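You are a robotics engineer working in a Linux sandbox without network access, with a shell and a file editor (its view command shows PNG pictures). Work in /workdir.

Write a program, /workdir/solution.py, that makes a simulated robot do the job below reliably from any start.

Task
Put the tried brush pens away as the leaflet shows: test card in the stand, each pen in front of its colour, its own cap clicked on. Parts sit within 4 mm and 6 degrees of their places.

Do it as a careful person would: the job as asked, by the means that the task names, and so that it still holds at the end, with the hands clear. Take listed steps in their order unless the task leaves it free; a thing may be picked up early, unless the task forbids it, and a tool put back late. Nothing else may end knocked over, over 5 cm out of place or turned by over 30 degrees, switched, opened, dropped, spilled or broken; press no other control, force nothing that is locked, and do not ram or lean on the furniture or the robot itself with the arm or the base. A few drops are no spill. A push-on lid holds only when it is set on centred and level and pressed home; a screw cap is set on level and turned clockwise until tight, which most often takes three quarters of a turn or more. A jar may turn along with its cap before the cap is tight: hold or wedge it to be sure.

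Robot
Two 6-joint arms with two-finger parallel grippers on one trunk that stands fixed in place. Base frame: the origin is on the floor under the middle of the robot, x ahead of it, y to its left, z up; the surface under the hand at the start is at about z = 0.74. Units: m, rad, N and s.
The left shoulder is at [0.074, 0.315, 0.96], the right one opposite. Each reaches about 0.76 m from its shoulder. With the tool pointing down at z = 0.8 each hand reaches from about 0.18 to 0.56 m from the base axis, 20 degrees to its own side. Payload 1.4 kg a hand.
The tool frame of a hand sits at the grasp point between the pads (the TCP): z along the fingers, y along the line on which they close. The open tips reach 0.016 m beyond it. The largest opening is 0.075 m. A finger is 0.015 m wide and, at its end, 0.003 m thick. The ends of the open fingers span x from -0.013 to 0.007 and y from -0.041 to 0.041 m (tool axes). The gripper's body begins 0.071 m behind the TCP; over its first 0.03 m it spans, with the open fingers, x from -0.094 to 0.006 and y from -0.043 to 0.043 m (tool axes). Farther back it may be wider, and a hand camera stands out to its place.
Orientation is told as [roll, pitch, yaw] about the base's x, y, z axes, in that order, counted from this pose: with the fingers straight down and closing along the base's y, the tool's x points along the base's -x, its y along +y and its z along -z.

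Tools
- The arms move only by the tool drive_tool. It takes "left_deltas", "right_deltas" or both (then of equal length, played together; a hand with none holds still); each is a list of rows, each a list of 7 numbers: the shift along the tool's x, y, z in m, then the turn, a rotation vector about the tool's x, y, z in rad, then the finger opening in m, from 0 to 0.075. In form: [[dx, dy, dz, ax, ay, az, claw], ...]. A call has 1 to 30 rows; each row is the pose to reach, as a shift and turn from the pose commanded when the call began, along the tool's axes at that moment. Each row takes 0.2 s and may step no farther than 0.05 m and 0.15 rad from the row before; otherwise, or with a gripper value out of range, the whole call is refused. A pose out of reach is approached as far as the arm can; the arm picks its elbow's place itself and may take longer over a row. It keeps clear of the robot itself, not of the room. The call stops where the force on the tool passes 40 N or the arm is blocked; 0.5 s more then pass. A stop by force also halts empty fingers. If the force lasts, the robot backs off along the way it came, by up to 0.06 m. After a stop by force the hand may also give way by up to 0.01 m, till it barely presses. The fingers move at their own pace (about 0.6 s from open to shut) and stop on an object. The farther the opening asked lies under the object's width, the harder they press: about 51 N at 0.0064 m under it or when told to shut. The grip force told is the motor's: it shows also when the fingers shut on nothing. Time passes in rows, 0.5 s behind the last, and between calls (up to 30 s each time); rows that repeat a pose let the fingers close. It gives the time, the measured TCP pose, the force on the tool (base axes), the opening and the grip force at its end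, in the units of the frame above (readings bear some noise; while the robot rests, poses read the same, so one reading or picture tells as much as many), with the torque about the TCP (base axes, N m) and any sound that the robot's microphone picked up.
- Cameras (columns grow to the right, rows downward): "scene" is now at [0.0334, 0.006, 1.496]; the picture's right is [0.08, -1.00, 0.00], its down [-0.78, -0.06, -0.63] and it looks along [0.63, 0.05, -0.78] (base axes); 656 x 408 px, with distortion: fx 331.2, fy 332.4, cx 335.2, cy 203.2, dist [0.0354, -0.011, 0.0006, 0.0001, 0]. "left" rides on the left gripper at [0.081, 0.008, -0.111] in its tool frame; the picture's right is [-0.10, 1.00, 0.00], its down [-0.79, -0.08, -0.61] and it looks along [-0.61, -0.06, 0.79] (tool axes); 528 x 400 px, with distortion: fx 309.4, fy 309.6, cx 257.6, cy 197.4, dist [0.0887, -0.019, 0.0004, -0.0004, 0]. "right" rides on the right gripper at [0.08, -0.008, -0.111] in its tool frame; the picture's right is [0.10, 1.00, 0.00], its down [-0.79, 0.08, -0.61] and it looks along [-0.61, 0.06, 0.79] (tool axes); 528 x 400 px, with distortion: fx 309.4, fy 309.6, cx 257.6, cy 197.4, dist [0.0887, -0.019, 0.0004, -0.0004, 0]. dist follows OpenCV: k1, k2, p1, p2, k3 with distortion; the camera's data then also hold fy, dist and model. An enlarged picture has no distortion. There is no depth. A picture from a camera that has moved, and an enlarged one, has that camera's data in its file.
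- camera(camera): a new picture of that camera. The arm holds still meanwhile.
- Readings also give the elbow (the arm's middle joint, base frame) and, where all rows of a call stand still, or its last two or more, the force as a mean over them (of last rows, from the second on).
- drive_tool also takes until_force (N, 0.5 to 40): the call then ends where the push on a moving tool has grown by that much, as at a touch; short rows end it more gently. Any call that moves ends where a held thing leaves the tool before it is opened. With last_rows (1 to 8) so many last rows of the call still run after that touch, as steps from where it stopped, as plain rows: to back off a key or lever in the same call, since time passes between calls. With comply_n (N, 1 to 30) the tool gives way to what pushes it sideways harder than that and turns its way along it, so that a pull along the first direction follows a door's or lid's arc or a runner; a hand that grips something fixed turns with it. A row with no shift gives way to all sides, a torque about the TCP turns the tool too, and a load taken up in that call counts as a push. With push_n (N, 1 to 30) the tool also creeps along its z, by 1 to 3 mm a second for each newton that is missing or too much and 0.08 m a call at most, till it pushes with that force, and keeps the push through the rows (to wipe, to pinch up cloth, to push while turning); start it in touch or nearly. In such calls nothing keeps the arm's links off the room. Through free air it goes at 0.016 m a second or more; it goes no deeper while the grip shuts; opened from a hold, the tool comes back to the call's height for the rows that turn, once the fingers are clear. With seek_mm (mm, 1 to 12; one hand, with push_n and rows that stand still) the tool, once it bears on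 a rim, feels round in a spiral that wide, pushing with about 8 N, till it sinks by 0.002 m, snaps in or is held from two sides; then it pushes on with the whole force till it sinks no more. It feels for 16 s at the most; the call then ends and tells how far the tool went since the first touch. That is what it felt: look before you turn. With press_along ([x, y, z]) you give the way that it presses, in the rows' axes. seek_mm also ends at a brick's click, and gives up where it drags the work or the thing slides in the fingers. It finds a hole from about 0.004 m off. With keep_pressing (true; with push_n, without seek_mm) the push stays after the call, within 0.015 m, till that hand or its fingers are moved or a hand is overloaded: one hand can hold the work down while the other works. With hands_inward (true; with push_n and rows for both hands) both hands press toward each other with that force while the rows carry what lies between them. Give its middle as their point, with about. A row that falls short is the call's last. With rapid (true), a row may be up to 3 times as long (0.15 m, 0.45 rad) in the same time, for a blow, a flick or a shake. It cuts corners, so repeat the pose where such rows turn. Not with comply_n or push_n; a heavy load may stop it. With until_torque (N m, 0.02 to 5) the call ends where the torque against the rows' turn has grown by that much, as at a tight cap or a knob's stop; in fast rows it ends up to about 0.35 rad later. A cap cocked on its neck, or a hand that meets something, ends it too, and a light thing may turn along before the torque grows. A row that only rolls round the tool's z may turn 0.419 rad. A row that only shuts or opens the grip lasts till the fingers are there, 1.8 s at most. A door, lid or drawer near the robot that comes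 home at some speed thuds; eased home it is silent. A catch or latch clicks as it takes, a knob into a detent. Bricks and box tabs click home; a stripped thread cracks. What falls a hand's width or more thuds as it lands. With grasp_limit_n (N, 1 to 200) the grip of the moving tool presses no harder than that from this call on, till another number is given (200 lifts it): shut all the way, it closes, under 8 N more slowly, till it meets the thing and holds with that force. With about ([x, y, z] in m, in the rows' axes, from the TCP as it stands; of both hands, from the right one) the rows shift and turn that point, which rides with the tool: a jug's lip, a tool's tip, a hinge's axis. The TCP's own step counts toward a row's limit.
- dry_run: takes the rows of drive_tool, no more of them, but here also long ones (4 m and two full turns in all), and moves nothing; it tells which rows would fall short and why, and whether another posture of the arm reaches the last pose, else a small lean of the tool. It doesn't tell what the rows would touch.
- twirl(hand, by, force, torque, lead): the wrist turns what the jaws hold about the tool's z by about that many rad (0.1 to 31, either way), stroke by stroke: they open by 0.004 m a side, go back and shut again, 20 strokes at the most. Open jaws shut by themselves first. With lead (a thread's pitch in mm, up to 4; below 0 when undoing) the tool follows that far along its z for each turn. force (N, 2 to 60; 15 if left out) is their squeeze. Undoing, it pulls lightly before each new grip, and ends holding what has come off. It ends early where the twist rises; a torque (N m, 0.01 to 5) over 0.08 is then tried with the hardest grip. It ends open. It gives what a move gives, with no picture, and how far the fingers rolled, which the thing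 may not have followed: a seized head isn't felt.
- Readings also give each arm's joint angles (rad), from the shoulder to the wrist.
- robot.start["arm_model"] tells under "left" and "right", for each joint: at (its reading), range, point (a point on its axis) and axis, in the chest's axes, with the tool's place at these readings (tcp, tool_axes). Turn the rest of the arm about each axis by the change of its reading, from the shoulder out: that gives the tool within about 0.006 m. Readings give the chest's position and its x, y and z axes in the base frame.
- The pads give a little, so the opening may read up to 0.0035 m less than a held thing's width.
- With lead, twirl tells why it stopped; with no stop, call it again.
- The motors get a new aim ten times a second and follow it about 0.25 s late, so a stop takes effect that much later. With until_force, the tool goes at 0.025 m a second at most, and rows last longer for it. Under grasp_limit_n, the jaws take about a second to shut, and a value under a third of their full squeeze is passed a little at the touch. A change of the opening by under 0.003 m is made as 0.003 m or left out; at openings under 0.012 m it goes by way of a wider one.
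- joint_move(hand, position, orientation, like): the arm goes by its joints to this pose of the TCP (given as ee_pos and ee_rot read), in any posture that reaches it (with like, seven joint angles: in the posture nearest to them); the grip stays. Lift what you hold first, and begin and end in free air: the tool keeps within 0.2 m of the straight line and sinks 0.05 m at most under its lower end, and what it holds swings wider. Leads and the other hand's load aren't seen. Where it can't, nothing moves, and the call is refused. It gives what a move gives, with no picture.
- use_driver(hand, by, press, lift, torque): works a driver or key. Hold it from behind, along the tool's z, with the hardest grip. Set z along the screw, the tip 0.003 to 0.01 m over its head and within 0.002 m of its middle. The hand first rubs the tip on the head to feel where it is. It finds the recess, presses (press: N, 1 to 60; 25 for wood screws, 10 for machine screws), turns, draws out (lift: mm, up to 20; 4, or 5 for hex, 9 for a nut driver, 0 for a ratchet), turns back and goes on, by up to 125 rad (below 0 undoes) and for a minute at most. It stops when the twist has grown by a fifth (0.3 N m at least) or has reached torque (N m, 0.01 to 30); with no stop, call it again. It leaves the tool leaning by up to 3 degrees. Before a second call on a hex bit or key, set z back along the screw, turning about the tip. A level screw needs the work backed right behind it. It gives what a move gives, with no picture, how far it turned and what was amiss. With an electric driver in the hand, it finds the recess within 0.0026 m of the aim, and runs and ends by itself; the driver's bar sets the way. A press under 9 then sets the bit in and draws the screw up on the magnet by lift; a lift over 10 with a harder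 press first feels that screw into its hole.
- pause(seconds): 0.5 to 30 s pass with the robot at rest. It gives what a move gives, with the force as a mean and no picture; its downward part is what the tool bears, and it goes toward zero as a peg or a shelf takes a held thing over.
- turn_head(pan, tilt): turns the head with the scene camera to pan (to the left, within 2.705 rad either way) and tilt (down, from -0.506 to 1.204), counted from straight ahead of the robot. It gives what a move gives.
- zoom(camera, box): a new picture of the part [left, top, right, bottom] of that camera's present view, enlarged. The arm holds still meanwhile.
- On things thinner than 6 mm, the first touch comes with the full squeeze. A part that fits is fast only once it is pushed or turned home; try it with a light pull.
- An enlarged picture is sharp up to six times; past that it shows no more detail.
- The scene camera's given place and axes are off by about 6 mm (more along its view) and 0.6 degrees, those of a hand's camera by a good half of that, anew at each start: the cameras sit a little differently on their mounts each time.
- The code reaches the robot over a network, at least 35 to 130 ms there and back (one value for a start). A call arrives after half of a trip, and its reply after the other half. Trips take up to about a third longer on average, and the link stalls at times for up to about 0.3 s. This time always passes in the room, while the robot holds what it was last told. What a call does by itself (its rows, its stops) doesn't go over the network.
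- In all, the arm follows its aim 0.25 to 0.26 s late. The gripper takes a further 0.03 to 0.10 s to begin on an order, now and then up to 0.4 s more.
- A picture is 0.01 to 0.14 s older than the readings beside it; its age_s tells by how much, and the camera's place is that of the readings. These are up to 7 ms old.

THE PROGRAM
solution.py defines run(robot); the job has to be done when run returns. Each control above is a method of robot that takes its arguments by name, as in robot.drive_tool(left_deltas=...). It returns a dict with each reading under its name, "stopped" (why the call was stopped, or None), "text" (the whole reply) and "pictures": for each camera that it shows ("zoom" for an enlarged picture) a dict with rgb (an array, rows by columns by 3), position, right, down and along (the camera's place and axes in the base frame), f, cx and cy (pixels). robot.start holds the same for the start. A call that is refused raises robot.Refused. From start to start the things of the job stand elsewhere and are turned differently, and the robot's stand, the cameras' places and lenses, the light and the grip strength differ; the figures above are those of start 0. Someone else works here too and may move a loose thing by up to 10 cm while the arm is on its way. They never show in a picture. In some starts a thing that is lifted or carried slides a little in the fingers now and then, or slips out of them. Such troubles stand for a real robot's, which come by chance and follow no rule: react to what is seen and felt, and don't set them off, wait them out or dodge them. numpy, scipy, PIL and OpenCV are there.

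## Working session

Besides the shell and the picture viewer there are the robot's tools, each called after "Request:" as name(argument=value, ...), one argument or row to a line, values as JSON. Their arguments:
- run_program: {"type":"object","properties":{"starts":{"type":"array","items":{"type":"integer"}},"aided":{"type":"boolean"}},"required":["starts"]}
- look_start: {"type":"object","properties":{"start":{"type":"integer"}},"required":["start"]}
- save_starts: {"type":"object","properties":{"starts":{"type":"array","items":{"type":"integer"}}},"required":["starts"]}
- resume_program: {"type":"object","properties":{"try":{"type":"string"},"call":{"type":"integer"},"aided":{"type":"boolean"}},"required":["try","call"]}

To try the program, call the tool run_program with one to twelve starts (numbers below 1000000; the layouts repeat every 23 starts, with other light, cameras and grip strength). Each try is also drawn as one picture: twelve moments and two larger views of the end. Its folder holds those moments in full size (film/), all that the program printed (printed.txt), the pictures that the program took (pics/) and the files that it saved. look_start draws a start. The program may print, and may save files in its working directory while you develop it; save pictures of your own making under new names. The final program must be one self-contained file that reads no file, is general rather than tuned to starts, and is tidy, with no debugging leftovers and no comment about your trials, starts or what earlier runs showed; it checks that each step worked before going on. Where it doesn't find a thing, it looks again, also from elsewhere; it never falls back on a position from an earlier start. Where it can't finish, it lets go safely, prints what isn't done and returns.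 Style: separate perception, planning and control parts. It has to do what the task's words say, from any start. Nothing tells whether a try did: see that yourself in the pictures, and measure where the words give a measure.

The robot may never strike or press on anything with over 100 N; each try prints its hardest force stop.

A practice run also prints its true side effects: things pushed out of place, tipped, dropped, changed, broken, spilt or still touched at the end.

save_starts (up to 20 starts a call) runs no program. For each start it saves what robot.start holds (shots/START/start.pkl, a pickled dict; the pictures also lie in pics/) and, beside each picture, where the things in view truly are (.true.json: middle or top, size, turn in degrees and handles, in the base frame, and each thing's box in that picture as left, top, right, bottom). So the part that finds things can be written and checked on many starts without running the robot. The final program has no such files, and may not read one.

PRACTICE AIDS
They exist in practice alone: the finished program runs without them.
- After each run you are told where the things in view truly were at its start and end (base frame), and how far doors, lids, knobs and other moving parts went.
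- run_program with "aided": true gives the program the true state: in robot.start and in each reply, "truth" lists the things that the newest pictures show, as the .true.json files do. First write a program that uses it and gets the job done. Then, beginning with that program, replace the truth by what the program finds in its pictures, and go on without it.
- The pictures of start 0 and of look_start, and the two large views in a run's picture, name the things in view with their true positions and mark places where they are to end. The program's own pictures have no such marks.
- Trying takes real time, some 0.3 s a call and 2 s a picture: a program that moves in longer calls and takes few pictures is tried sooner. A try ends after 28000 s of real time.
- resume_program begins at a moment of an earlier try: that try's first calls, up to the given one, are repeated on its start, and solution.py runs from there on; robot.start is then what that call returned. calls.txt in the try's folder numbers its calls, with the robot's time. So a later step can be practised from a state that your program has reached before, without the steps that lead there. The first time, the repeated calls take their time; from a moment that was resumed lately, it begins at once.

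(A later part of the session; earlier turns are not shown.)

Request:
run_program(
  starts=[231,233,235,247,250,236,245],
  aided=true,
)

```text
start 231: the program ran to its end; ended at 452 s after 237 calls; force stops 0; side effects: brush card is still touched; picture: runs/023_start231/film.png
truly, at the start (base frame, m): pen test card middle [0.689, -0.364, 0.808], turned -80.0 degrees; red brush pen middle [0.534, 0.358, 0.76], turned -81.0 degrees; orange brush pen middle [0.559, 0.2, 0.76], turned -81.0 degrees; green brush pen middle [0.527, 0.397, 0.76], turned -81.0 degrees; blue brush pen middle [0.553, 0.239, 0.76], turned -81.0 degrees; purple brush pen middle [0.54, 0.318, 0.76], turned -81.0 degrees; red pen cap middle [0.42, -0.228, 0.77], turned -94.0 degrees; orange pen cap middle [0.455, -0.182, 0.756], turned -124.0 degrees; yellow pen cap middle [0.424, -0.178, 0.77], turned -94.0 degrees; green pen cap middle [0.459, -0.225, 0.756], turned 33.0 degrees; blue pen cap middle [0.409, -0.124, 0.756], turned 157.0 degrees; purple pen cap middle [0.468, -0.147, 0.756], turned -157.0 degrees; notched pen rest middle [0.526, 0.296, 0.749], turned -81.0 degrees; wooden peg board middle [0.449, -0.18, 0.75], turned -94.0 degrees; pink pen stand middle [0.65, -0.02, 0.76], turned -90.0 degrees
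truly, at the end (base frame, m): pen test card middle [0.653, -0.019, 0.838], turned -92.0 degrees; red brush pen middle [0.534, 0.358, 0.76], turned -81.0 degrees; orange brush pen middle [0.559, 0.2, 0.76], turned -81.0 degrees; yellow brush pen middle [0.546, 0.279, 0.76], turned -81.0 degrees; green brush pen middle [0.527, 0.397, 0.76], turned -81.0 degrees; blue brush pen middle [0.553, 0.239, 0.76], turned -81.0 degrees; purple brush pen middle [0.54, 0.318, 0.76], turned -81.0 degrees; red pen cap middle [0.42, -0.228, 0.77], turned -94.0 degrees; orange pen cap middle [0.455, -0.182, 0.756], turned -124.0 degrees; yellow pen cap middle [0.424, -0.178, 0.77], turned -94.0 degrees; green pen cap middle [0.459, -0.225, 0.756], turned 33.0 degrees; blue pen cap middle [0.409, -0.124, 0.756], turned 157.0 degrees; purple pen cap middle [0.468, -0.147, 0.756], turned -157.0 degrees; pink pen stand middle [0.647, -0.021, 0.76], turned -92.0 degrees; wooden peg board middle [0.449, -0.18, 0.75], turned -94.0 degrees; notched pen rest middle [0.526, 0.296, 0.749], turned -81.0 degrees

start 233: the program ran to its end; ended at 525 s after 285 calls; force stops 0; side effects: brush card is still touched; picture: runs/023_start233/film.png
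truly, at the start (base frame, m): pen test card middle [0.743, -0.272, 0.808], turned -62.0 degrees; red brush pen middle [0.539, 0.331, 0.76], turned -102.0 degrees; orange brush pen middle [0.507, 0.175, 0.76], turned -102.0 degrees; yellow brush pen middle [0.523, 0.253, 0.76], turned -102.0 degrees; green brush pen middle [0.547, 0.371, 0.76], turned -102.0 degrees; blue brush pen middle [0.515, 0.214, 0.76], turned -102.0 degrees; purple brush pen middle [0.531, 0.292, 0.76], turned -102.0 degrees; red pen cap middle [0.417, -0.206, 0.77], turned -87.0 degrees; orange pen cap middle [0.464, -0.153, 0.77], turned -87.0 degrees; yellow pen cap middle [0.414, -0.156, 0.77], turned -87.0 degrees; green pen cap middle [0.452, -0.227, 0.755], turned -129.0 degrees; blue pen cap middle [0.411, -0.106, 0.77], turned -87.0 degrees; purple pen cap middle [0.461, -0.104, 0.77], turned -87.0 degrees; notched pen rest middle [0.51, 0.276, 0.749], turned -102.0 degrees; wooden peg board middle [0.439, -0.155, 0.75], turned -87.0 degrees
truly, at the end (base frame, m): pen test card middle [0.67, 0.03, 0.857], turned -91.0 degrees; red brush pen middle [0.539, 0.331, 0.76], turned -102.0 degrees; orange brush pen middle [0.507, 0.175, 0.76], turned -102.0 degrees; yellow brush pen middle [0.523, 0.253, 0.76], turned -102.0 degrees; green brush pen middle [0.547, 0.371, 0.76], turned -102.0 degrees; blue brush pen middle [0.515, 0.214, 0.76], turned -102.0 degrees; purple brush pen middle [0.531, 0.292, 0.76], turned -102.0 degrees; red pen cap middle [0.417, -0.206, 0.77], turned -87.0 degrees; orange pen cap middle [0.464, -0.153, 0.77], turned -87.0 degrees; yellow pen cap middle [0.414, -0.156, 0.77], turned -87.0 degrees; green pen cap middle [0.452, -0.227, 0.755], turned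 -129.0 degrees; blue pen cap middle [0.411, -0.106, 0.77], turned -87.0 degrees; purple pen cap middle [0.461, -0.104, 0.77], turned -87.0 degrees; pink pen stand middle [0.649, 0.03, 0.76], turned -90.0 degrees; notched pen rest middle [0.51, 0.276, 0.749], turned -102.0 degrees; wooden card rest middle [0.739, -0.275, 0.751], turned -48.0 degrees

start 235: the program ran to its end; ended at 525 s after 291 calls; force stops 0; side effects: brush card is still touched; picture: runs/023_start235/film.png
truly, at the start (base frame, m): pen test card middle [0.74, -0.35, 0.808], turned -85.0 degrees; red brush pen middle [0.578, 0.38, 0.76], turned -79.0 degrees; orange brush pen middle [0.61, 0.223, 0.76], turned -79.0 degrees; yellow brush pen middle [0.594, 0.302, 0.76], turned -79.0 degrees; green brush pen middle [0.57, 0.42, 0.76], turned -79.0 degrees; blue brush pen middle [0.602, 0.263, 0.76], turned -79.0 degrees; purple brush pen middle [0.586, 0.341, 0.76], turned -79.0 degrees; red pen cap middle [0.492, -0.204, 0.756], turned -55.0 degrees; orange pen cap middle [0.531, -0.161, 0.77], turned -90.0 degrees; yellow pen cap middle [0.481, -0.161, 0.77], turned -90.0 degrees; green pen cap middle [0.531, -0.211, 0.77], turned -90.0 degrees; blue pen cap middle [0.475, -0.095, 0.756], turned -91.0 degrees; purple pen cap middle [0.521, -0.097, 0.756], turned -22.0 degrees; notched pen rest middle [0.572, 0.318, 0.749], turned -79.0 degrees
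truly, at the end (base frame, m): pen test card middle [0.661, -0.019, 0.85], turned -89.0 degrees; red brush pen middle [0.578, 0.38, 0.76], turned -79.0 degrees; orange brush pen middle [0.61, 0.223, 0.76], turned -79.0 degrees; yellow brush pen middle [0.594, 0.302, 0.76], turned -79.0 degrees; green brush pen middle [0.57, 0.42, 0.76], turned -79.0 degrees; blue brush pen middle [0.602, 0.263, 0.76], turned -79.0 degrees; purple brush pen middle [0.586, 0.341, 0.76], turned -79.0 degrees; red pen cap middle [0.492, -0.204, 0.756], turned -55.0 degrees; orange pen cap middle [0.531, -0.161, 0.77], turned -90.0 degrees; yellow pen cap middle [0.481, -0.161, 0.77], turned -90.0 degrees; green pen cap middle [0.531, -0.211, 0.77], turned -90.0 degrees; blue pen cap middle [0.475, -0.095, 0.756], turned -91.0 degrees; purple pen cap middle [0.521, -0.097, 0.756], turned -22.0 degrees; pink pen stand middle [0.648, -0.019, 0.76], turned -89.0 degrees; leaflet middle [0.83, 0.125, 0.873], turned -88.0 degrees; wooden peg board middle [0.506, -0.161, 0.75], turned -90.0 degrees

start 247: the program ran to its end; ended at 504 s after 289 calls; force stops 0; side effects: brush card is still touched; picture: runs/023_start247/film.png
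truly, at the start (base frame, m): pen test card middle [0.732, -0.27, 0.808], turned -65.0 degrees; red brush pen middle [0.597, 0.399, 0.76], turned -97.0 degrees; orange brush pen middle [0.578, 0.241, 0.76], turned -97.0 degrees; yellow brush pen middle [0.587, 0.32, 0.76], turned -97.0 degrees; green brush pen middle [0.601, 0.439, 0.76], turned -97.0 degrees; blue brush pen middle [0.583, 0.28, 0.76], turned -97.0 degrees; purple brush pen middle [0.592, 0.36, 0.76], turned -97.0 degrees; red pen cap middle [0.444, -0.278, 0.77], turned -60.0 degrees; orange pen cap middle [0.462, -0.21, 0.77], turned -60.0 degrees; yellow pen cap middle [0.418, -0.235, 0.77], turned -60.0 degrees; green pen cap middle [0.529, -0.323, 0.748], turned -65.0 degrees; blue pen cap middle [0.393, -0.192, 0.77], turned -60.0 degrees; purple pen cap middle [0.436, -0.166, 0.77], turned -60.0 degrees; wooden peg board middle [0.44, -0.222, 0.75], turned -60.0 degrees; notched pen rest middle [0.572, 0.342, 0.749], turned -97.0 degrees
truly, at the end (base frame, m): pen test card middle [0.612, 0.029, 0.852], turned -90.0 degrees; red brush pen middle [0.597, 0.399, 0.76], turned -97.0 degrees; orange brush pen middle [0.578, 0.241, 0.76], turned -97.0 degrees; yellow brush pen middle [0.587, 0.32, 0.76], turned -97.0 degrees; green brush pen middle [0.601, 0.439, 0.76], turned -97.0 degrees; blue brush pen middle [0.583, 0.28, 0.76], turned -97.0 degrees; purple brush pen middle [0.592, 0.36, 0.76], turned -97.0 degrees; red pen cap middle [0.444, -0.278, 0.77], turned -60.0 degrees; orange pen cap middle [0.462, -0.21, 0.77], turned -60.0 degrees; yellow pen cap middle [0.418, -0.235, 0.77], turned -60.0 degrees; green pen cap middle [0.529, -0.323, 0.748], turned -65.0 degrees; blue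 pen cap middle [0.393, -0.192, 0.77], turned -60.0 degrees; purple pen cap middle [0.436, -0.166, 0.77], turned -60.0 degrees; pink pen stand middle [0.598, 0.028, 0.76], turned -91.0 degrees; wooden peg board middle [0.44, -0.222, 0.75], turned -60.0 degrees; wooden card rest middle [0.74, -0.265, 0.751], turned -50.0 degrees

start 250: the program ran to its end; ended at 566 s after 318 calls; force stops 0; side effects: brush card is still touched; picture: runs/023_start250/film.png
truly, at the start (base frame, m): pen test card middle [0.775, -0.343, 0.808], turned -79.0 degrees; red brush pen middle [0.556, 0.361, 0.76], turned -101.0 degrees; orange brush pen middle [0.525, 0.204, 0.76], turned -101.0 degrees; yellow brush pen middle [0.541, 0.283, 0.76], turned -101.0 degrees; green brush pen middle [0.564, 0.401, 0.76], turned -101.0 degrees; blue brush pen middle [0.533, 0.244, 0.76], turned -101.0 degrees; purple brush pen middle [0.548, 0.322, 0.76], turned -101.0 degrees; red pen cap middle [0.472, -0.273, 0.77], turned -69.0 degrees; orange pen cap middle [0.501, -0.209, 0.77], turned -69.0 degrees; yellow pen cap middle [0.454, -0.227, 0.77], turned -69.0 degrees; green pen cap middle [0.519, -0.255, 0.77], turned -69.0 degrees; blue pen cap middle [0.454, -0.178, 0.756], turned -97.0 degrees; purple pen cap middle [0.483, -0.162, 0.77], turned -69.0 degrees; notched pen rest middle [0.527, 0.306, 0.749], turned -101.0 degrees; wooden peg board middle [0.477, -0.218, 0.75], turned -69.0 degrees
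truly, at the end (base frame, m): pen test card middle [0.654, -0.017, 0.847], turned -86.0 degrees; red brush pen middle [0.556, 0.361, 0.76], turned -101.0 degrees; orange brush pen middle [0.525, 0.204, 0.76], turned -101.0 degrees; yellow brush pen middle [0.541, 0.283, 0.76], turned -101.0 degrees; green brush pen middle [0.564, 0.401, 0.76], turned -101.0 degrees; blue brush pen middle [0.533, 0.244, 0.76], turned -101.0 degrees; purple brush pen middle [0.548, 0.322, 0.76], turned -101.0 degrees; red pen cap middle [0.472, -0.273, 0.77], turned -69.0 degrees; orange pen cap middle [0.501, -0.209, 0.77], turned -69.0 degrees; yellow pen cap middle [0.454, -0.227, 0.77], turned -69.0 degrees; green pen cap middle [0.519, -0.255, 0.77], turned -69.0 degrees; blue pen cap middle [0.454, -0.178, 0.756], turned -97.0 degrees; purple pen cap middle [0.483, -0.162, 0.77], turned -69.0 degrees; pink pen stand middle [0.644, -0.018, 0.76], turned -87.0 degrees; leaflet middle [0.858, 0.14, 0.873], turned -96.0 degrees; wooden peg board middle [0.477, -0.218, 0.75], turned -69.0 degrees

start 236: the program ran to its end; ended at 463 s after 264 calls; force stops 0; side effects: brush card is still touched; picture: runs/023_start236/film.png
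truly, at the start (base frame, m): pen test card middle [0.776, -0.126, 0.808], turned -63.0 degrees; red brush pen middle [0.57, 0.463, 0.76], turned -119.0 degrees; orange brush pen middle [0.493, 0.323, 0.76], turned -119.0 degrees; yellow brush pen middle [0.532, 0.393, 0.76], turned -119.0 degrees; green brush pen middle [0.59, 0.498, 0.76], turned -119.0 degrees; blue brush pen middle [0.512, 0.358, 0.76], turned -119.0 degrees; purple brush pen middle [0.551, 0.428, 0.76], turned -119.0 degrees; red pen cap middle [0.584, -0.192, 0.748], turned -42.0 degrees; orange pen cap middle [0.46, -0.026, 0.77], turned -96.0 degrees; yellow pen cap middle [0.41, -0.021, 0.77], turned -96.0 degrees; green pen cap middle [0.455, -0.075, 0.77], turned -96.0 degrees; blue pen cap middle [0.384, 0.063, 0.748], turned 113.0 degrees; purple pen cap middle [0.465, 0.024, 0.77], turned -96.0 degrees; notched pen rest middle [0.526, 0.419, 0.749], turned -119.0 degrees
truly, at the end (base frame, m): pen test card middle [0.604, 0.126, 0.851], turned -94.0 degrees; red brush pen middle [0.57, 0.463, 0.76], turned -119.0 degrees; orange brush pen middle [0.493, 0.323, 0.76], turned -119.0 degrees; yellow brush pen middle [0.532, 0.393, 0.76], turned -119.0 degrees; green brush pen middle [0.59, 0.498, 0.76], turned -119.0 degrees; blue brush pen middle [0.512, 0.358, 0.76], turned -119.0 degrees; purple brush pen middle [0.551, 0.428, 0.76], turned -119.0 degrees; red pen cap middle [0.584, -0.192, 0.748], turned -42.0 degrees; orange pen cap middle [0.46, -0.026, 0.77], turned -96.0 degrees; yellow pen cap middle [0.41, -0.021, 0.77], turned -96.0 degrees; green pen cap middle [0.455, -0.075, 0.77], turned -96.0 degrees; blue pen cap middle [0.384, 0.063, 0.748], turned 113.0 degrees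; purple pen cap middle [0.465, 0.024, 0.77], turned -96.0 degrees; pink pen stand middle [0.593, 0.125, 0.76], turned -95.0 degrees; wooden peg board middle [0.435, -0.023, 0.75], turned -96.0 degrees; wooden card rest middle [0.776, -0.126, 0.751], turned -47.0 degrees

start 245: the program ran to its end; ended at 415 s after 234 calls; force stops 0; side effects: brush card is still touched; picture: runs/023_start245/film.png
truly, at the start (base frame, m): pen test card middle [0.669, -0.241, 0.808], turned -116.0 degrees; red brush pen middle [0.533, 0.414, 0.76], turned -101.0 degrees; orange brush pen middle [0.503, 0.257, 0.76], turned -101.0 degrees; yellow brush pen middle [0.518, 0.335, 0.76], turned -101.0 degrees; green brush pen middle [0.541, 0.453, 0.76], turned -101.0 degrees; blue brush pen middle [0.51, 0.296, 0.76], turned -101.0 degrees; purple brush pen middle [0.525, 0.375, 0.76], turned -101.0 degrees; red pen cap middle [0.441, -0.22, 0.756], turned 150.0 degrees; orange pen cap middle [0.478, -0.17, 0.77], turned -93.0 degrees; yellow pen cap middle [0.428, -0.167, 0.77], turned -93.0 degrees; green pen cap middle [0.476, -0.22, 0.77], turned -93.0 degrees; blue pen cap middle [0.43, -0.118, 0.77], turned -93.0 degrees; purple pen cap middle [0.566, -0.132, 0.748], turned -8.0 degrees; notched pen rest middle [0.504, 0.358, 0.749], turned -101.0 degrees; pink pen stand middle [0.6, 0.03, 0.76], turned -90.0 degrees; wooden peg board middle [0.453, -0.169, 0.75], turned -93.0 degrees
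truly, at the end (base frame, m): pen test card middle [0.624, 0.03, 0.839], turned -90.0 degrees; red brush pen middle [0.533, 0.414, 0.76], turned -101.0 degrees; orange brush pen middle [0.503, 0.257, 0.76], turned -101.0 degrees; yellow brush pen middle [0.518, 0.335, 0.76], turned -101.0 degrees; green brush pen middle [0.541, 0.453, 0.76], turned -101.0 degrees; blue brush pen middle [0.51, 0.296, 0.76], turned -101.0 degrees; purple brush pen middle [0.525, 0.375, 0.76], turned -101.0 degrees; red pen cap middle [0.441, -0.22, 0.756], turned 150.0 degrees; orange pen cap middle [0.478, -0.17, 0.77], turned -93.0 degrees; yellow pen cap middle [0.428, -0.167, 0.77], turned -93.0 degrees; green pen cap middle [0.476, -0.22, 0.77], turned -93.0 degrees; blue pen cap middle [0.43, -0.118, 0.77], turned -93.0 degrees; purple pen cap middle [0.566, -0.132, 0.748], turned -8.0 degrees; pink pen stand middle [0.6, 0.03, 0.76], turned -90.0 degrees; wooden card rest middle [0.663, -0.239, 0.751], turned -117.0 degrees; wooden peg board middle [0.453, -0.169, 0.75], turned -93.0 degrees
```

```bash
cd /workdir && for d in runs/023_*; do echo $d; grep -h "TRY\|LIFT" $d/notes.txt | cut -d' ' -f4- | cut -c1-200; done
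```

```text
runs/023_start231
F 18 OK a0 (-4.7 -9.8 y-1.6 x-4.2/-6.0)  (3.6 2.3 y0.7 x0.7/0.0)
G 18 OK a0 (-5.2 -8.9 y-0.9 x-2.6/-2.9)  (3.1 2.3 y-0.8 x0.5/0.1)
F 18 OK a0 (-5.7 -9.5 y-0.0 x-3.6/-4.9)  (1.6 1.9 y0.9 x0.4/0.3)
G 18 OK a0 (-4.9 -9.2 y-1.0 x-1.9/-3.1)  (3.5 3.2 y0.7 x0.7/0.5)
F 18 -- a0 (-1.8 -7.1 y-1.4 x-4.1/-5.9)  (0.0 3.1 y0.9 x0.1/0.4)
G 18 OK a0 (-2.8 -6.1 y-1.0 x-3.4/-3.6)  (3.5 3.3 y0.8 x0.7/0.5)
F 18 OK a0 (-6.3 -10.5 y-0.9 x-3.8/-4.1)  (3.4 3.4 y0.9 x0.7/0.6)
G 18 OK a1 (-6.3 -11.5 y-2.5 x-2.9/-4.1)  (1.3 2.7 y0.7 x-0.0/0.1)
F 18 OK a0 (-2.6 -7.0 y-0.4 x-3.3/-2.8)  (3.5 3.2 y0.8 x0.8/0.4)
G 18 OK a0 (-4.0 -10.0 y-3.0 x-1.4/-2.4)  (1.7 3.1 y-0.3 x0.2/0.3)
runs/023_start233
F 6 OK a1 (-2.8 -8.8 y-1.5 x-3.7/-3.1)  (9.2 4.2 y-0.8 x0.5/0.8)
G 6 -- a0 (-6.8 -13.4 y-3.2 x-0.2/-0.3)  (-0.4 -4.9 y-1.6 x3.8/4.9)
F 6 OK a0 (-6.0 -11.9 y-2.3 x-1.3/-1.5)  (8.8 2.8 y-0.9 x0.5/0.7)
G 6 -- a0 (-6.0 -11.9 y-2.1 x-2.6/-2.0)  (-0.5 -2.0 y-2.0 x-2.8/-0.9)
F 6 OK a0 (-7.1 -13.6 y-2.2 x-2.3/-3.1)  (9.2 3.1 y0.3 x0.5/0.7)
G 6 OK a0 (-4.6 -10.3 y-1.7 x-3.2/-2.5)  (3.7 -0.8 y-4.3 x-0.0/1.0) (7.1 8.6 y-0.0 x0.7/0.8)
F 6 OK a0 (-4.3 -10.9 y-2.2 x-0.0/-1.1)  (8.9 3.8 y0.3 x0.4/0.7)
G 6 -- a0 (-5.0 -10.7 y-1.3 x-2.6/-1.6)  (3.4 -0.9 y-4.1 x0.1/0.4) (0.9 -1.4 y-5.1 x0.3/-1.9) out of the right hand's reach
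F 6 -- a1 (-5.9 -12.3 y-2.3 x-1.4/-2.2)  (-0.4 -3.0 y4.0 x0.6/1.6)
G 6 OK a1 (-6.2 -12.0 y-2.2 x-0.5/-0.5)  (4.7 -0.7 y-5.0 x0.0/0.8) (6.4 -1.0 y-4.3 x0.8/-0.2) (3.6 4.7 y-0.2 x0.2/0.6)
runs/023_start235
F 12 OK a0 (-6.0 -10.3 y-0.2 x-1.6/-0.6)  (5.3 4.2 y0.9 x0.7/1.0)
G 12 OK a0 (-10.0 -14.6 y-1.8 x1.9/2.4)  (3.8 5.2 y-0.2 x0.4/0.9)
F 12 OK a1 (-6.7 -12.9 y-1.7 x-2.8/-3.7)  (5.1 3.9 y0.8 x0.7/1.1)
G 12 OK a0 (-6.4 -11.2 y-1.4 x-0.6/0.7)  (1.3 -0.3 y-1.6 x-0.2/0.9) (5.2 5.5 y-0.1 x0.8/1.2)
F 12 OK a1 (-6.4 -12.0 y-1.2 x-1.2/-1.5)  (2.7 1.2 y1.0 x0.2/1.0)
G 12 -- a0 (-4.5 -8.9 y-1.5 x-2.3/-1.5)  (2.5 -0.7 y-3.0 x0.0/0.6) (-0.7 -1.5 y0.3 x1.5/-0.6)
F 12 OK a1 (-4.9 -11.2 y-2.3 x-2.0/-1.8)  (4.6 0.4 y0.3 x0.5/1.1) (4.2 5.5 y0.2 x0.6/1.0)
G 12 OK a1 (-3.0 -9.1 y-2.5 x-2.6/-3.2)  (4.9 0.0 y-1.3 x0.6/1.1) (2.5 3.1 y0.0 x0.1/1.0)
F 12 OK a0 (-1.4 -6.5 y-1.2 x-5.8/-5.0)  (5.1 1.7 y0.3 x0.6/1.0)
G 12 OK a0 (-4.5 -11.2 y-3.5 x-2.7/-2.5)  (4.6 -1.1 y-3.7 x0.6/1.0) (4.1 -0.9 y-2.9 x0.6/0.5) (5.1 4.2 y-0.4 x0.7/0.8)
runs/023_start236
F 9 OK a0 (-3.0 -6.5 y2.4 x-0.7/0.1)  (4.2 3.2 y-0.9 x0.7/0.6)
G 9 OK a0 (-2.1 -6.0 y-1.0 x-3.1/-1.8)  (7.8 7.3 y0.4 x0.9/0.7)
F 9 OK a1 (1.6 3.1 y1.3 x-0.3/3.0)  (7.2 5.7 y0.3 x0.9/0.2)
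G 9 OK a0 (-3.2 -6.7 y-1.6 x-2.2/-1.0)  (3.7 -0.6 y-1.6 x0.3/0.3) (3.5 -0.1 y-1.3 x0.7/0.2) (5.3 6.8 y0.6 x0.7/0.8)
F 9 OK a1 (-3.2 -7.9 y1.1 x-2.1/-0.9)  (6.6 4.4 y1.0 x0.7/0.6)
G 9 OK a0 (-4.7 -8.9 y-2.3 x-1.8/-1.5)  (3.5 -0.9 y-6.3 x0.4/0.2) (3.3 -0.9 y-3.3 x0.8/-0.9) (4.0 5.4 y-0.0 x0.8/0.4)
F 9 OK a1 (-3.3 -7.2 y-0.2 x-1.1/-0.3)  (5.3 3.2 y0.9 x0.7/0.6)
G 9 OK a0 (-3.5 -6.3 y-0.9 x-2.9/-1.6)  (6.9 -1.0 y-6.2 x0.8/-0.6) (2.0 -0.8 y-2.8 x0.7/-1.2) (4.4 6.0 y1.1 x0.8/0.6)
F 9 OK a0 (-3.0 -7.9 y-0.2 x-0.6/0.8)  (5.1 2.9 y1.0 x0.5/0.6)
G 9 -- a0 (-4.3 -8.2 y0.3 x-1.8/-0.1)  (5.9 -2.3 y-7.1 x0.7/-0.9) (0.7 -1.0 y-3.3 x0.8/-1.9)
runs/023_start245
F 3 OK a0 (-1.8 -6.2 y0.3 x-5.0/-5.0)  (8.2 9.4 y1.0 x-0.1/0.5)
G 3 -- a1 (-7.5 -11.6 y-0.3 x2.9/4.3)  (-0.7 -2.0 y0.8 x5.8/5.7)
F 3 OK a1 (-2.0 -7.2 y-0.7 x-2.7/-3.1)  (3.5 2.3 y0.9 x0.4/0.9)
G 3 -- a0 (-7.7 -11.9 y-1.1 x-0.4/1.6)  (-0.9 -0.3 y-1.2 x-1.9/-2.1)
F 3 -- a1 (-7.4 -12.7 y-0.5 x0.9/1.5)  (-0.8 -2.7 y0.7 x-3.0/-1.7)
G 3 OK a0 (-8.7 -13.2 y-1.3 x1.0/2.4)  (8.4 8.7 y-0.7 x-0.2/0.8)
F 3 -- a0 (-6.5 -11.3 y-0.2 x-0.0/0.0)  (-0.9 -0.5 y0.7 x-3.4/-1.3)
G 3 OK a1 (-7.8 -12.8 y-2.3 x-0.5/0.0)  (2.8 3.0 y-0.1 x-0.4/0.8)
F 3 -- a0 (-8.6 -13.2 y-1.1 x1.6/2.2)  (-0.8 -2.4 y2.0 x-1.0/0.2)
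G 3 OK a0 (-5.9 -10.8 y-2.3 x-0.4/1.1)  (1.8 -3.2 y-5.4 x-0.4/-0.9) (3.4 -0.6 y-2.8 x0.6/-0.8) (13.0 16.8 y1.2 x0.2/0.8)
runs/023_start247
F 6 -- a2 (-4.1 -8.9 y0.2 x-0.8/0.8)  (-0.6 -4.0 y-0.3 x1.6/3.3)
G 6 -- a0 (-2.3 -7.3 y-1.4 x-2.1/-0.6)  (4.6 -1.2 y-6.1 x0.1/-1.5) (1.6 -1.7 y-3.0 x0.4/-2.3) (0.5 -2.0 y-3.2 x0.5/-3.3)
F 6 OK a1 (-10.7 -17.5 y-3.0 x0.7/1.2)  (9.4 6.7 y-0.7 x0.3/0.2)
G 6 OK a0 (-4.5 -9.7 y-0.5 x-0.8/-0.0)  (5.1 -1.2 y-3.7 x-0.3/-1.1) (9.2 10.8 y0.7 x0.3/0.7)
F 6 -- a1 (-5.7 -11.2 y-1.1 x2.2/3.5)  (-0.7 -6.6 y0.4 x2.0/1.9)
G 6 OK a0 (-6.2 -13.0 y-3.4 x-1.0/-1.7)  (8.9 -2.3 y-8.4 x0.0/-1.4) (7.8 10.1 y1.1 x-0.0/0.6)
F 6 OK a1 (-6.8 -12.5 y-0.7 x1.8/2.0)  (5.3 2.7 y0.2 x0.1/0.1)
G 6 OK a0 (-3.3 -7.7 y-0.8 x-4.0/-3.0)  (5.9 -1.3 y-6.2 x-0.1/-1.0) (2.0 -1.1 y-4.6 x0.3/-1.7) (5.1 8.4 y1.1 x0.2/0.3)
F 6 OK a1 (-6.8 -11.5 y-0.8 x1.0/1.7)  (4.9 2.6 y0.0 x-0.0/-0.2)
G 6 -- a0 (-4.6 -8.7 y0.4 x-0.5/1.1)  (4.8 -1.3 y-5.6 x-0.4/-0.9) (3.6 -1.4 y-3.9 x0.2/-1.4) (0.4 -1.7 y-3.1 x0.4/-2.8)
runs/023_start250
F 12 OK a2 (-2.8 -9.3 y-0.9 x-3.1/-3.6)  (5.5 1.9 y-0.5 x0.7/0.7)
G 12 OK a2 (-5.3 -11.2 y-2.4 x-3.0/-3.6)  (3.2 1.3 y-0.2 x0.1/0.6)
F 12 OK a1 (-10.5 -16.5 y-1.8 x2.6/2.3)  (3.3 -0.4 y0.9 x0.1/1.0) (5.5 5.4 y0.9 x0.7/0.7)
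G 12 OK a2 (-2.1 -7.8 y-2.9 x-3.4/-3.3)  (3.7 -0.8 y0.1 x0.3/0.8) (3.9 4.5 y0.9 x0.7/0.7)
F 12 OK a1 (-3.2 -8.9 y-2.5 x-2.8/-2.9)  (5.3 -0.0 y0.6 x0.7/0.8) (4.1 5.3 y0.9 x0.6/0.6)
G 12 OK a1 (-4.8 -10.5 y-3.1 x-3.4/-4.1)  (4.9 -0.2 y-1.0 x0.4/0.5) (2.5 4.0 y0.8 x0.1/0.7)
F 12 OK a1 (-3.4 -9.2 y-2.6 x-3.6/-3.8)  (5.4 0.0 y0.2 x0.7/0.7) (4.9 5.2 y-0.0 x0.6/0.6)
G 12 OK a0 (-1.7 -7.3 y-2.4 x-5.0/-5.5)  (4.3 -0.8 y-3.0 x0.4/0.7) (3.7 5.3 y0.4 x0.5/0.8)
F 12 OK a1 (-0.9 -6.2 y-2.6 x-3.9/-3.9)  (5.4 0.8 y0.2 x0.6/0.8) (3.4 4.8 y0.4 x0.4/0.7)
G 12 OK a0 (-4.3 -10.2 y-2.8 x-1.3/-2.9)  (5.1 0.2 y-0.8 x0.5/0.8) (4.8 2.6 y-1.1 x0.6/0.8)
```

```bash
cd /workdir && cat parts/35_plans.py
```

```text
# ---- grips, and the cheapest way from where a part is to where it belongs
#
# A grip is the pose of a part in the tool frame. Each kind of part has a handling, which
# knows its grips and how to take it, pass it on and mount it.

PAD = np.array([-0.002, 0.0, FINGER_REACH - 0.011])
WRIST = np.array([Arm.FLANGE[2], 0.0, -Arm.FLANGE[0]])
WIDE_OPEN = 0.075
STANDOFF, LIFT = 0.055, 0.045
HAND_OVER_COST, PUT_DOWN_COST = 1.0, 1.5

Pick = collections.namedtuple("Pick", "cost hand grip entry tool exit opening")


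def pinched_at(grips):
    """The point of a part that lies between the pads."""
    return place(inverse(grips), PAD)


def shortfall(margin, least, enough):
    """0 for a margin that is enough, rising to 1 at the least, and infinite under that."""
    return np.where(margin < least, np.inf, np.clip((enough - margin) / (enough - least), 0, 1) ** 2)


def work_cost(arm, tools, openings, obstacles, rise, back=0.6 * STANDOFF, squeeze=0.0):
    """How ill each tool pose suits for working, with a way up and a way back from it.

    The openings are those of the open and the shut fingers, which may overlap the obstacles
    by the squeeze.
    """
    flat = tools.reshape(-1, 4, 4)
    q, room = arm.solve(flat)
    cost = shortfall(room, 0.03, 0.2)
    body = gripper_body(openings[0])

    def room_at(poses):
        return 0.5 * shortfall(arm.solve(poses)[1], 0.0, 0.1)

    def finger_cost(i):
        way = [(openings[0], backed(flat[i], away)) for away in (0.0, 0.012, 0.028)]
        way += [(np.mean(openings), flat[i]), (openings[1], flat[i]), (openings[1], shifted(flat[i], 0.015 * UP))]
        gaps = np.min([fingers(opening).clearance(poses, obstacles, 0.004) for opening, poses in way], axis=0)
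        return shortfall(gaps, -squeeze, 0.004) + 1000 * np.maximum(-gaps, 0)

    for test in (lambda i: room_at(backed(flat[i], back)) + room_at(shifted(flat[i], rise * UP)),
                 lambda i: shortfall(body.clearance(flat[i], obstacles, 0.014), 0.003, 0.014),
                 lambda i: shortfall(link_clearance(arm, q[i], obstacles), 0.005, 0.02),
                 finger_cost,
                 lambda i: shortfall(body.clearance(backed(flat[i], STANDOFF), obstacles, 0.01), 0.002, 0.01)):
        live = np.flatnonzero(np.isfinite(cost))
        if len(live):
            cost[live] += test(live)
    return cost.reshape(tools.shape[:-2])


def meeting_room(arm, tools, back=STANDOFF):
    """The room that an arm's joints have at tool poses and a way back from them."""
    return np.minimum(arm.solve(tools)[1], arm.solve(backed(tools, back))[1])


class Handling:
    """The grips that a kind of part allows; the spins are the turns that leave it the same."""

    def __init__(self, kind, grips, spins):
        self.kind, self.spins = kind, spins
        self.grips = grips[kind.shape.clearance(grips, gripper_body(0.03)) > 0.006]
        self.loose, self.wide = kind.width + 0.010, kind.width + 0.020

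    def tools(self, frame, grips):
        """The tool pose for each grip and spin, with the part at a frame."""
        return frame @ self.spins @ inverse(grips)[..., None, :, :]

    def partner_costs(self, grip, others):
        """For each of the other grips and each spin, how ill it goes with a grip."""
        takers = self.tools(grip, others)
        cost = shortfall(-takers[..., 2, 2], -0.6, -0.2)
        for shape, least, enough in ((fingers(self.wide), 0.002, 0.008), (gripper(self.wide), 0.002, 0.012)):
            live = np.isfinite(cost)
            if live.any():
                cost[live] += 0.5 * shortfall(shape.clearance(takers[live], shape, enough), least, enough)
        return cost

    def passes(self):
        """The cost of a hand-over from each grip to each other."""
        costs = np.full((len(self.grips),) * 2, np.inf)
        pads = pinched_at(self.grips)
        for i, grip in enumerate(self.grips):
            later = np.flatnonzero((np.arange(len(pads)) > i) & (norm(pads - pads[i]) > 0.018))
            costs[i, later] = HAND_OVER_COST + self.partner_costs(grip, self.grips[later]).min(1, initial=np.inf)
        return np.minimum(costs, costs.T)


class CylinderHandling(Handling):
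    """Pens and caps are held across their axis; `entry` is how far they go down into place."""

    def __init__(self, kind, stations, entry):
        angles = np.radians(np.arange(-165, 181, 15))
        grips = pose(about(1, angles), PAD)[:, None] @ pose(position=-np.outer(stations, UP))
        super().__init__(kind, grips.reshape(-1, 4, 4), pose(about(2, angles)))
        self.entry = entry

    def squared(self, grip):
        """A grip as it is once the pads have squared the part."""
        pinched = pinched_at(grip) * UP
        turn = turn_between(grip[:3, 2], unit(grip[:3, 2] * [1, 0, 1]))
        return pose(turn @ grip[:3, :3], place(grip, pinched) * [1, 0, 1]) @ pose(position=-pinched)

    def nearest_tool(self, frame, grip, tool):
        """Of the tool poses that hold the part at a frame with a grip, the one most like a pose."""
        options = frame @ pose(about(2, np.linspace(-math.pi, math.pi, 1440))) @ inverse(grip)
        return options[np.argmax((options[:, :3, :3] * tool[:3, :3]).sum((1, 2)))]

    def meeting_tools(self, giver, grip, middle, random, count=6000):
        """Poses for the giver's tool in a hand-over."""
        tools = pointing(np.zeros(3), giver.side * random.uniform(-2.2, 0.4, count),
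                         random.uniform(-0.4, 1.7, count), random.uniform(-2.0, 2.0, count))
        return shifted(tools, middle + random.uniform(-1, 1, (count, 3)) * [0.05, 0.08, 0.05])

    def meeting_costs(self, giver, taker, grips, middle):
        """How hard it is for the arms to meet, for some grips of one and all grips of the other."""
        return np.zeros((len(grips), len(self.grips)))

    def mounts(self, arm, goal, grips, obstacles):
        """For each grip, tool poses with the part in its place and their costs."""
        tools = self.tools(goal, grips)
        cost = work_cost(arm, tools, (self.loose, self.kind.width), obstacles, self.entry + 0.012)
        q = arm.solve(tools)[0]
        cost += 1.5 * shortfall(q[..., 2] - Arm.STRAIGHT_ELBOW, 0.2, 0.55)
        if self.kind is CAP:
            lever = norm(place(arm.base, arm.chain(q)[1][..., 3, :])[..., :2] - goal[:2, 3])
            cost += 0.4 * shortfall(pinched_at(grips)[..., 2:], 0.0, 0.03) + 1.5 * shortfall(-lever, -0.19, -0.11)
        return tools, cost

    def stays(self, arm, frame, grips, obstacles, opening=None, back=0.0, squeeze=0.0):
        """For each grip, tool poses on the part as it rests at a frame and their costs."""
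        tools = backed(self.tools(frame, grips), back)
        cost = shortfall(-abs(tools[..., 2, 1]), -0.45, 0.0)
        level = np.isfinite(cost)
        cost[level] += work_cost(arm, tools[level], (opening or self.wide, self.kind.width), obstacles, LIFT,
                                 squeeze=squeeze)
        return tools, cost

    def ways_to_take(self, frame):
        """Ways of taking the part from a frame, plainest first: each an extra cost and a function
        of arm, grips and obstacles that gives costs, the opening, and the tool's poses as it comes
        in, as it shuts and before it lifts."""
        def way(spare, back, arm, grips, obstacles):
            tools, cost = self.stays(arm, levelled(frame), grips, obstacles, self.kind.width + spare, back, 0.003)
            return cost, self.kind.width + spare, tools, tools, tools

        return [(extra, functools.partial(way, spare, back))
                for spare, back, extra in ((0.018, 0.0, 0.0), (0.018, 0.003, 0.2), (0.011, 0.0, 0.3),
                                           (0.018, 0.005, 0.4), (0.011, 0.005, 0.7), (0.007, 0.005, 1.2))]


def card_in_slot(side, lean, depth, tilt=0.0, inset=0.0, aside=0.0):
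    """The card's pose in the stand's frame, told by its lower corner on one side.

    It leans toward the robot, and is tilted so that its other corner is the higher.
    """
    corner = np.array([0.0, side * CARD_LENGTH / 2, 0.0])
    return (pose(about(1, -lean), [SLOT_X + aside, 0, 0])
            @ pose(about(0, -side * tilt), corner - [0, side * inset, depth]) @ pose(position=-corner))


def depth_at(lean):
    """How deep the card can go into the slot when it leans."""
    return min(SLOT_DEPTH - 0.002, 0.0012 / max(abs(lean), 1e-3))


class CardHandling(Handling):
    """The card is held by its faces, near an edge."""

    LEANS = np.radians([0, 3, 6, 9, 12, 15, 18, 21, 24])
    TILT, INSET = math.radians(4), 0.008
    # Depth and offset at the turning points of the corner's search across the slot.
    SWEEPS = ((0.0005, 0.0035), (0.002, -0.0045), (0.004, 0.004), (0.005, -0.003), (0.007, 0.0))

    def __init__(self):
        spots = [(0.0, 0.112, range(-30, 31, 15)), (0.0, 0.012, range(150, 211, 30))]
        for side in (-1, 1):
            spots += [(side * y, z, -side * np.array(angles)) for y, z, angles in (
                (0.115, 0.115, [*range(-15, 61, 15), *range(65, 96, 5)]), (0.113, 0.085, range(45, 121, 15)),
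                (0.113, 0.05, range(60, 121, 30)), (0.113, 0.012, range(105, 166, 30)),
                (0.092, 0.115, range(70, 91, 5)), (0.07, 0.112, range(-30, 46, 15)))]
        tools = []
        for y, z, angles in spots:
            for angle, flip in itertools.product(np.radians(list(angles)), (-1, 1)):
                along, closing = np.array([0, math.sin(angle), -math.cos(angle)]), np.array([flip, 0, 0])
                tools.append(pose(axes(np.cross(closing, along), closing, along), [0, y, z]) @ pose(position=-PAD))
        super().__init__(CARD, inverse(np.array(tools)), np.eye(4)[None])

    def squared(self, grip):
        pinched = pinched_at(grip) * [0, 1, 1]
        turn = turn_between(grip[:3, 0], np.array([0, np.sign(grip[1, 0]), 0]))
        return pose(turn @ grip[:3, :3], place(grip, pinched) * [1, 0, 1]) @ pose(position=-pinched)

    def nearest_tool(self, frame, grip, tool):
        return frame @ inverse(grip)

    @staticmethod
    def meeting_frames(count=10000):
        """Poses of the card between the arms in which the head sees its face."""
        random = np.random.default_rng(0)
        facing = pose(about(1, 0.7) @ rotation(random.uniform(-1, 1, (count, 3)) * [0, 0.9, 0.9])
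                      @ about(0, random.uniform(-math.pi, math.pi, count)),
                      random.uniform([0.42, -0.12, 0.98], [0.58, 0.12, 1.12], (count, 3)))
        return facing @ pose(position=-CARD.middle)

    def meeting_tools(self, giver, grip, middle, random):
        return self.meeting_frames() @ inverse(grip)

    def meeting_costs(self, giver, taker, grips, middle):
        frames = self.meeting_frames()

        def inward(arm, grip):
            """How far the wrist is toward the other arm's side; 1 where it is out of reach."""
            tools = frames @ inverse(grip)
            q, spare = arm.inverse_kinematics(inverse(arm.base) @ tools)
            wrists = place(tools, WRIST)
            easy = ((spare > 0.025) & (np.minimum(q - Arm.LOW, Arm.HIGH - q).min(1) > 0.2)
                    & (wrists[:, [0, 2]] > [0.29, 0.88]).all(1))
            return np.where(easy, -arm.side * wrists[:, 1], 1.0)

        takers = np.array([inward(taker, grip) for grip in self.grips])
        return shortfall(np.array([(inward(giver, grip) + takers < -0.12).sum(1) for grip in grips]), 5, 40)

    def mounts(self, arm, goal, grips, obstacles):
        stand = goal @ inverse(card_in_slot(1, 0.0, SLOT_DEPTH))
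        frames = np.array([card_in_slot(1, lean, depth_at(lean)) for lean in self.LEANS])
        tools = stand @ frames @ inverse(grips)[..., None, :, :]
        cost = work_cost(arm, tools, (self.loose, CARD.width), obstacles, 0.03, 0.0) + (self.LEANS / 0.18) ** 2
        spot = pinched_at(grips)[..., None, :]
        for side in (-1, 1):
            frames = np.array([card_in_slot(side, lean, -0.012, self.TILT, self.INSET) for lean in self.LEANS])
            room = arm.solve(stand @ frames @ inverse(grips)[..., None, :, :])[1]
            cost += np.where(side * spot[..., 1] >= 0, shortfall(room, 0.03, 0.2), 0.0)
        return tools, cost + 0.6 * shortfall(abs(spot[..., 1]), 0.0, 0.11)

    def follow_through(self, arm, upright, grip, lean):
        """The tool pose at which the nearer of the open fingers has raised a leaning card upright."""
        aligned = upright @ inverse(grip)
        near = -np.sign(dot(aligned[:3, 1], upright[:3, 0]))
        touch = place(aligned, [PAD[0], near * CARD.width / 2, FINGER_REACH])
        yaws, leans = (v.ravel() for v in np.meshgrid(np.radians(np.arange(-30, 31, 2)), np.linspace(0, lean, 3)))
        turns = upright[:3, :3] @ about(2, yaws) @ about(1, -leans) @ upright[:3, :3].T
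        tools = pose(turns @ aligned[:3, :3], touch) @ pose(position=[-PAD[0], -near * self.wide / 2, -FINGER_REACH])
        room = arm.solve(tools)[1]
        return tools[np.argmin(abs(yaws) + 0.5 * leans + 5 * np.maximum(0.12 - room, 0))]

    def ways_to_take(self, frame):
        """Where the card is too far, the shutting fingers swing its near end round, rest and all.

        After a wide swing they haul the rest a little nearer, which lets them turn it part way back.
        """
        def way(swing, arm, grips, obstacles):
            excess = np.clip(abs(swing) - 0.4, 0.0, 0.12)
            hauled = shifted(frame, -0.28 * excess * frame[:3, 0]) @ pose(about(2, swing - np.sign(swing) * excess))
            tools, exits = self.tools(frame @ pose(about(2, swing)), grips), self.tools(hauled, grips)
            opening = WIDE_OPEN if swing else 0.035
            cost = np.maximum(work_cost(arm, tools, (opening, CARD.width), obstacles, 0.0, 0.0),
                              work_cost(arm, exits, (CARD.width, CARD.width), obstacles, 0.03, 0.0))
            spots = place(frame, pinched_at(grips))[:, None]
            aside = np.clip(dot(spots - tools[..., :3, 3], tools[..., :3, 1]), -0.022, 0.022)
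            yaws = np.sign(swing) * np.linspace(0.0, 0.4, 6 if swing else 1)
            entries = (pose(about(2, yaws) @ tools[..., :3, :3], spots)
                       @ pose(position=-PAD - aside[..., None] * [0, 1, 0] - 0.004 * min(abs(swing) / 0.4, 1) * UP))
            cost = cost + abs(yaws) + 0.5 * work_cost(arm, entries, (opening, opening), obstacles, 0.0)
            cost += np.where(swing and abs(pinched_at(grips)[:, 1:2]) < 0.1, np.inf, 0.0)
            return cost, opening, *np.broadcast_arrays(entries, tools, exits)

        swings = np.outer([6, 11, 15, 19, 22, 25, 27, 29, 31, 33], [-1, 1]).ravel() if in_rest(frame) else []
        return [((swing / 0.27) ** 2 + 0.2 * (swing != 0), functools.partial(way, swing))
                for swing in np.radians([0, *swings])]


HANDLINGS = {PEN: CylinderHandling(PEN, (0.012, 0.03, 0.045, 0.064, 0.082), HOLE_DEPTH),
             CAP: CylinderHandling(CAP, (0.004, 0.01, 0.016, 0.0225, 0.029, 0.035, 0.041), PEN.length - PEN.body),
             CARD: CardHandling()}


def levelled(frame):
    """A lying cylinder's frame, spun so that its y axis is level."""
    z = frame[:3, 2]
    if abs(z[2]) > 0.9:
        return frame
    x = unit(across(UP, z))
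    return pose(axes(x, np.cross(z, x), z), frame[:3, 3])


def free_place(kind, stand, things):
    """A point on the table between the arms with room for a part."""
    places = np.array([[max(stand[0, 3] - ahead, 0.3), y, TABLE_Z] for ahead in (0.26, 0.2, 0.14)
                       for y in np.arange(-0.18, 0.19, 0.045)])
    room = things.distance(places + 0.003 * UP) - np.ptp(kind.corners, axis=0).max() / 2
    return places[np.argmin(20 * np.maximum(0.06 - room, 0) + 3 * norm(places[:, :2] - [0.33, 0.0]))]


def free_spots(kind, point):
    """Poses in which a pen or cap may be put down at a point, to be taken anew."""
    if kind is CARD:
        return []
    spots = [levelled(upright_on(axis, point + kind.radius * UP - axis * kind.length / 2))
             for axis in about(2, np.arange(8) * math.pi / 4)[:, 0]]
    return spots + [pose(position=point)] * (kind is CAP)


def way_down(arm, kind, grip, point, obstacles, random, count=3000):
    """A tool pose that holds a part on the table at a point, as flat as the grip allows."""
    tools = pointing(np.zeros(3), *random.uniform([-2.5, 0.0, -2.0], [2.5, 1.8, 2.0], (count, 3)).T)
    corners = place(tools @ grip, kind.corners)
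    middles, lowest = corners.mean(1), corners[..., 2].min(1)
    tools = shifted(tools, point - np.c_[middles[:, :2], lowest])
    cost = 100 * (middles[:, 2] - lowest) + work_cost(arm, tools, (HANDLINGS[kind].wide, kind.width), obstacles, LIFT)
    if not np.isfinite(cost.min()):
        raise Setback("nowhere to put it down")
    return tools[cost.argmin()]


class Plan:
    """What it costs to bring a part to its goal from each grip of each hand.

    The hands meet about the middle; the spots are poses in which the part may be put down,
    to be taken anew.
    """

    def __init__(self, arms, kind, goal, obstacles, middle, spots):
        self.arms, self.goal, self.obstacles, self.middle, self.spots = arms, goal, obstacles, middle, spots
        self.handling = handling = HANDLINGS[kind]
        grips = handling.grips
        self.values = {name: handling.mounts(arms[name], goal, grips, obstacles)[1].min(1) for name in HANDS}
        stays = {name: np.reshape([handling.stays(arms[name], spot, grips, obstacles)[1].min(1) for spot in spots],
                                  (len(spots), len(grips))) for name in HANDS}
        passes = handling.passes + handling.meeting_costs(arms["left"], arms["right"], grips, middle)
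        passes = {"left": passes, "right": passes.T}
        for _ in range(4):
            self.spot_values = PUT_DOWN_COST + np.min(
                [(stays[name] + self.values[name]).min(1) for name in HANDS], axis=0)
            self.values = {name: np.min([self.values[name], (passes[name] + self.values[other]).min(1),
                                         (stays[name].T + self.spot_values).min(1, initial=np.inf)], axis=0)
                           for name, other in (HANDS, HANDS[::-1])}

    def best_pick(self, frame, joints, failed):
        """How to take the part from a frame, unlike the tool poses that have failed; or None."""
        best = Pick(np.inf, *[None] * 6)
        for (extra, way), name in itertools.product(self.handling.ways_to_take(frame), HANDS):
            useful = np.flatnonzero(self.values[name] + extra < best.cost)
            if len(useful):
                arm, grips = self.arms[name], self.handling.grips[useful]
                cost, opening, entries, tools, exits = way(arm, grips, self.obstacles)
                cost += (extra + self.values[name][useful, None]
                         + 0.5 * joint_distance(arm.solve(tools)[0], joints[name]))
                for tool in failed:
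                    cost += 3 * shortfall(travel_between(tool, tools), 0.0, 0.05)
                i = np.unravel_index(cost.argmin(), cost.shape)
                if cost[i] < best.cost:
                    best = Pick(cost[i], name, grips[i[0]], entries[i], tools[i], exits[i], opening)
        return best if best.hand else None

    def next_steps(self, name, grip):
        """What a hand with a grip may do next, cheapest first: cost, step and its pose.

        The pose is the tool's for "mount" and "put down", and the other hand's grip
        for "hand over".
        """
        handling, arm, other = self.handling, self.arms[name], HANDS[name == "left"]
        tools, cost = handling.mounts(arm, self.goal, grip, self.obstacles)
        steps = [(cost.min(), "mount", tools[cost.argmin()])]
        for spot, value in zip(self.spots, self.spot_values):
            tools, cost = handling.stays(arm, spot, grip, self.obstacles)
            steps.append((cost.min() + value, "put down", tools[cost.argmin()]))
        costs = (HAND_OVER_COST + self.values[other]
                 + handling.meeting_costs(arm, self.arms[other], grip[None], self.middle)[0])
        useful = np.flatnonzero(costs < steps[0][0])
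        costs = costs[useful] + handling.partner_costs(grip, handling.grips[useful]).min(1, initial=np.inf)
        steps += [(cost, "hand over", handling.grips[i]) for i, cost in zip(useful, costs)]
        return sorted((step for step in steps if np.isfinite(step[0])), key=lambda step: step[0])


def find_meeting(giver, taker, handling, grip, new_grip, middle, obstacles, random):
    """Joints for both arms at which a part may pass from a grip to a new one; or None."""
    fits = handling.partner_costs(grip, new_grip[None])[0]
    spins = np.flatnonzero(fits < fits.min() + 0.3)
    if not len(spins):
        return None
    first = handling.meeting_tools(giver, grip, middle, random)
    spins = random.choice(spins, len(first))
    second = first @ handling.tools(grip, new_grip)[spins]
    cost = (fits[spins] + norm((first + second)[:, :3, 3] / 2 - middle)
            + shortfall(meeting_room(giver, first), 0.1, 0.45) + shortfall(meeting_room(taker, second), 0.1, 0.45))
    shape, best = gripper(handling.wide), (np.inf, None)
    for i in np.argsort(cost)[:min(60, np.isfinite(cost).sum())]:
        joints = giver.solve(first[i])[0], taker.solve(second[i])[0]
        total = cost[i] + shortfall(handling.kind.shape.clearance(first[i] @ grip, obstacles), 0.015, 0.03)
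        for arm, q, partner, partner_q in ((giver, joints[0], taker, joints[1]), (taker, joints[1], giver, joints[0])):
            way = arm.solve(backed(arm.tool(q), np.array([[0.0], [0.015], [0.03], [STANDOFF]])))[0]
            opposite = arm_shape(partner, partner_q, handling.wide)
            total += (shortfall(clearance(arm, way, shape, obstacles).min(), 0.015, 0.03)
                      + shortfall(link_clearance(arm, way, opposite).min(), 0.02, 0.06)
                      + shortfall(shape.clearance(arm.tool(way[1:]), opposite).min(), 0.002, 0.008))
        if total < best[0]:
            best = (total, joints)
    return best[1]
```

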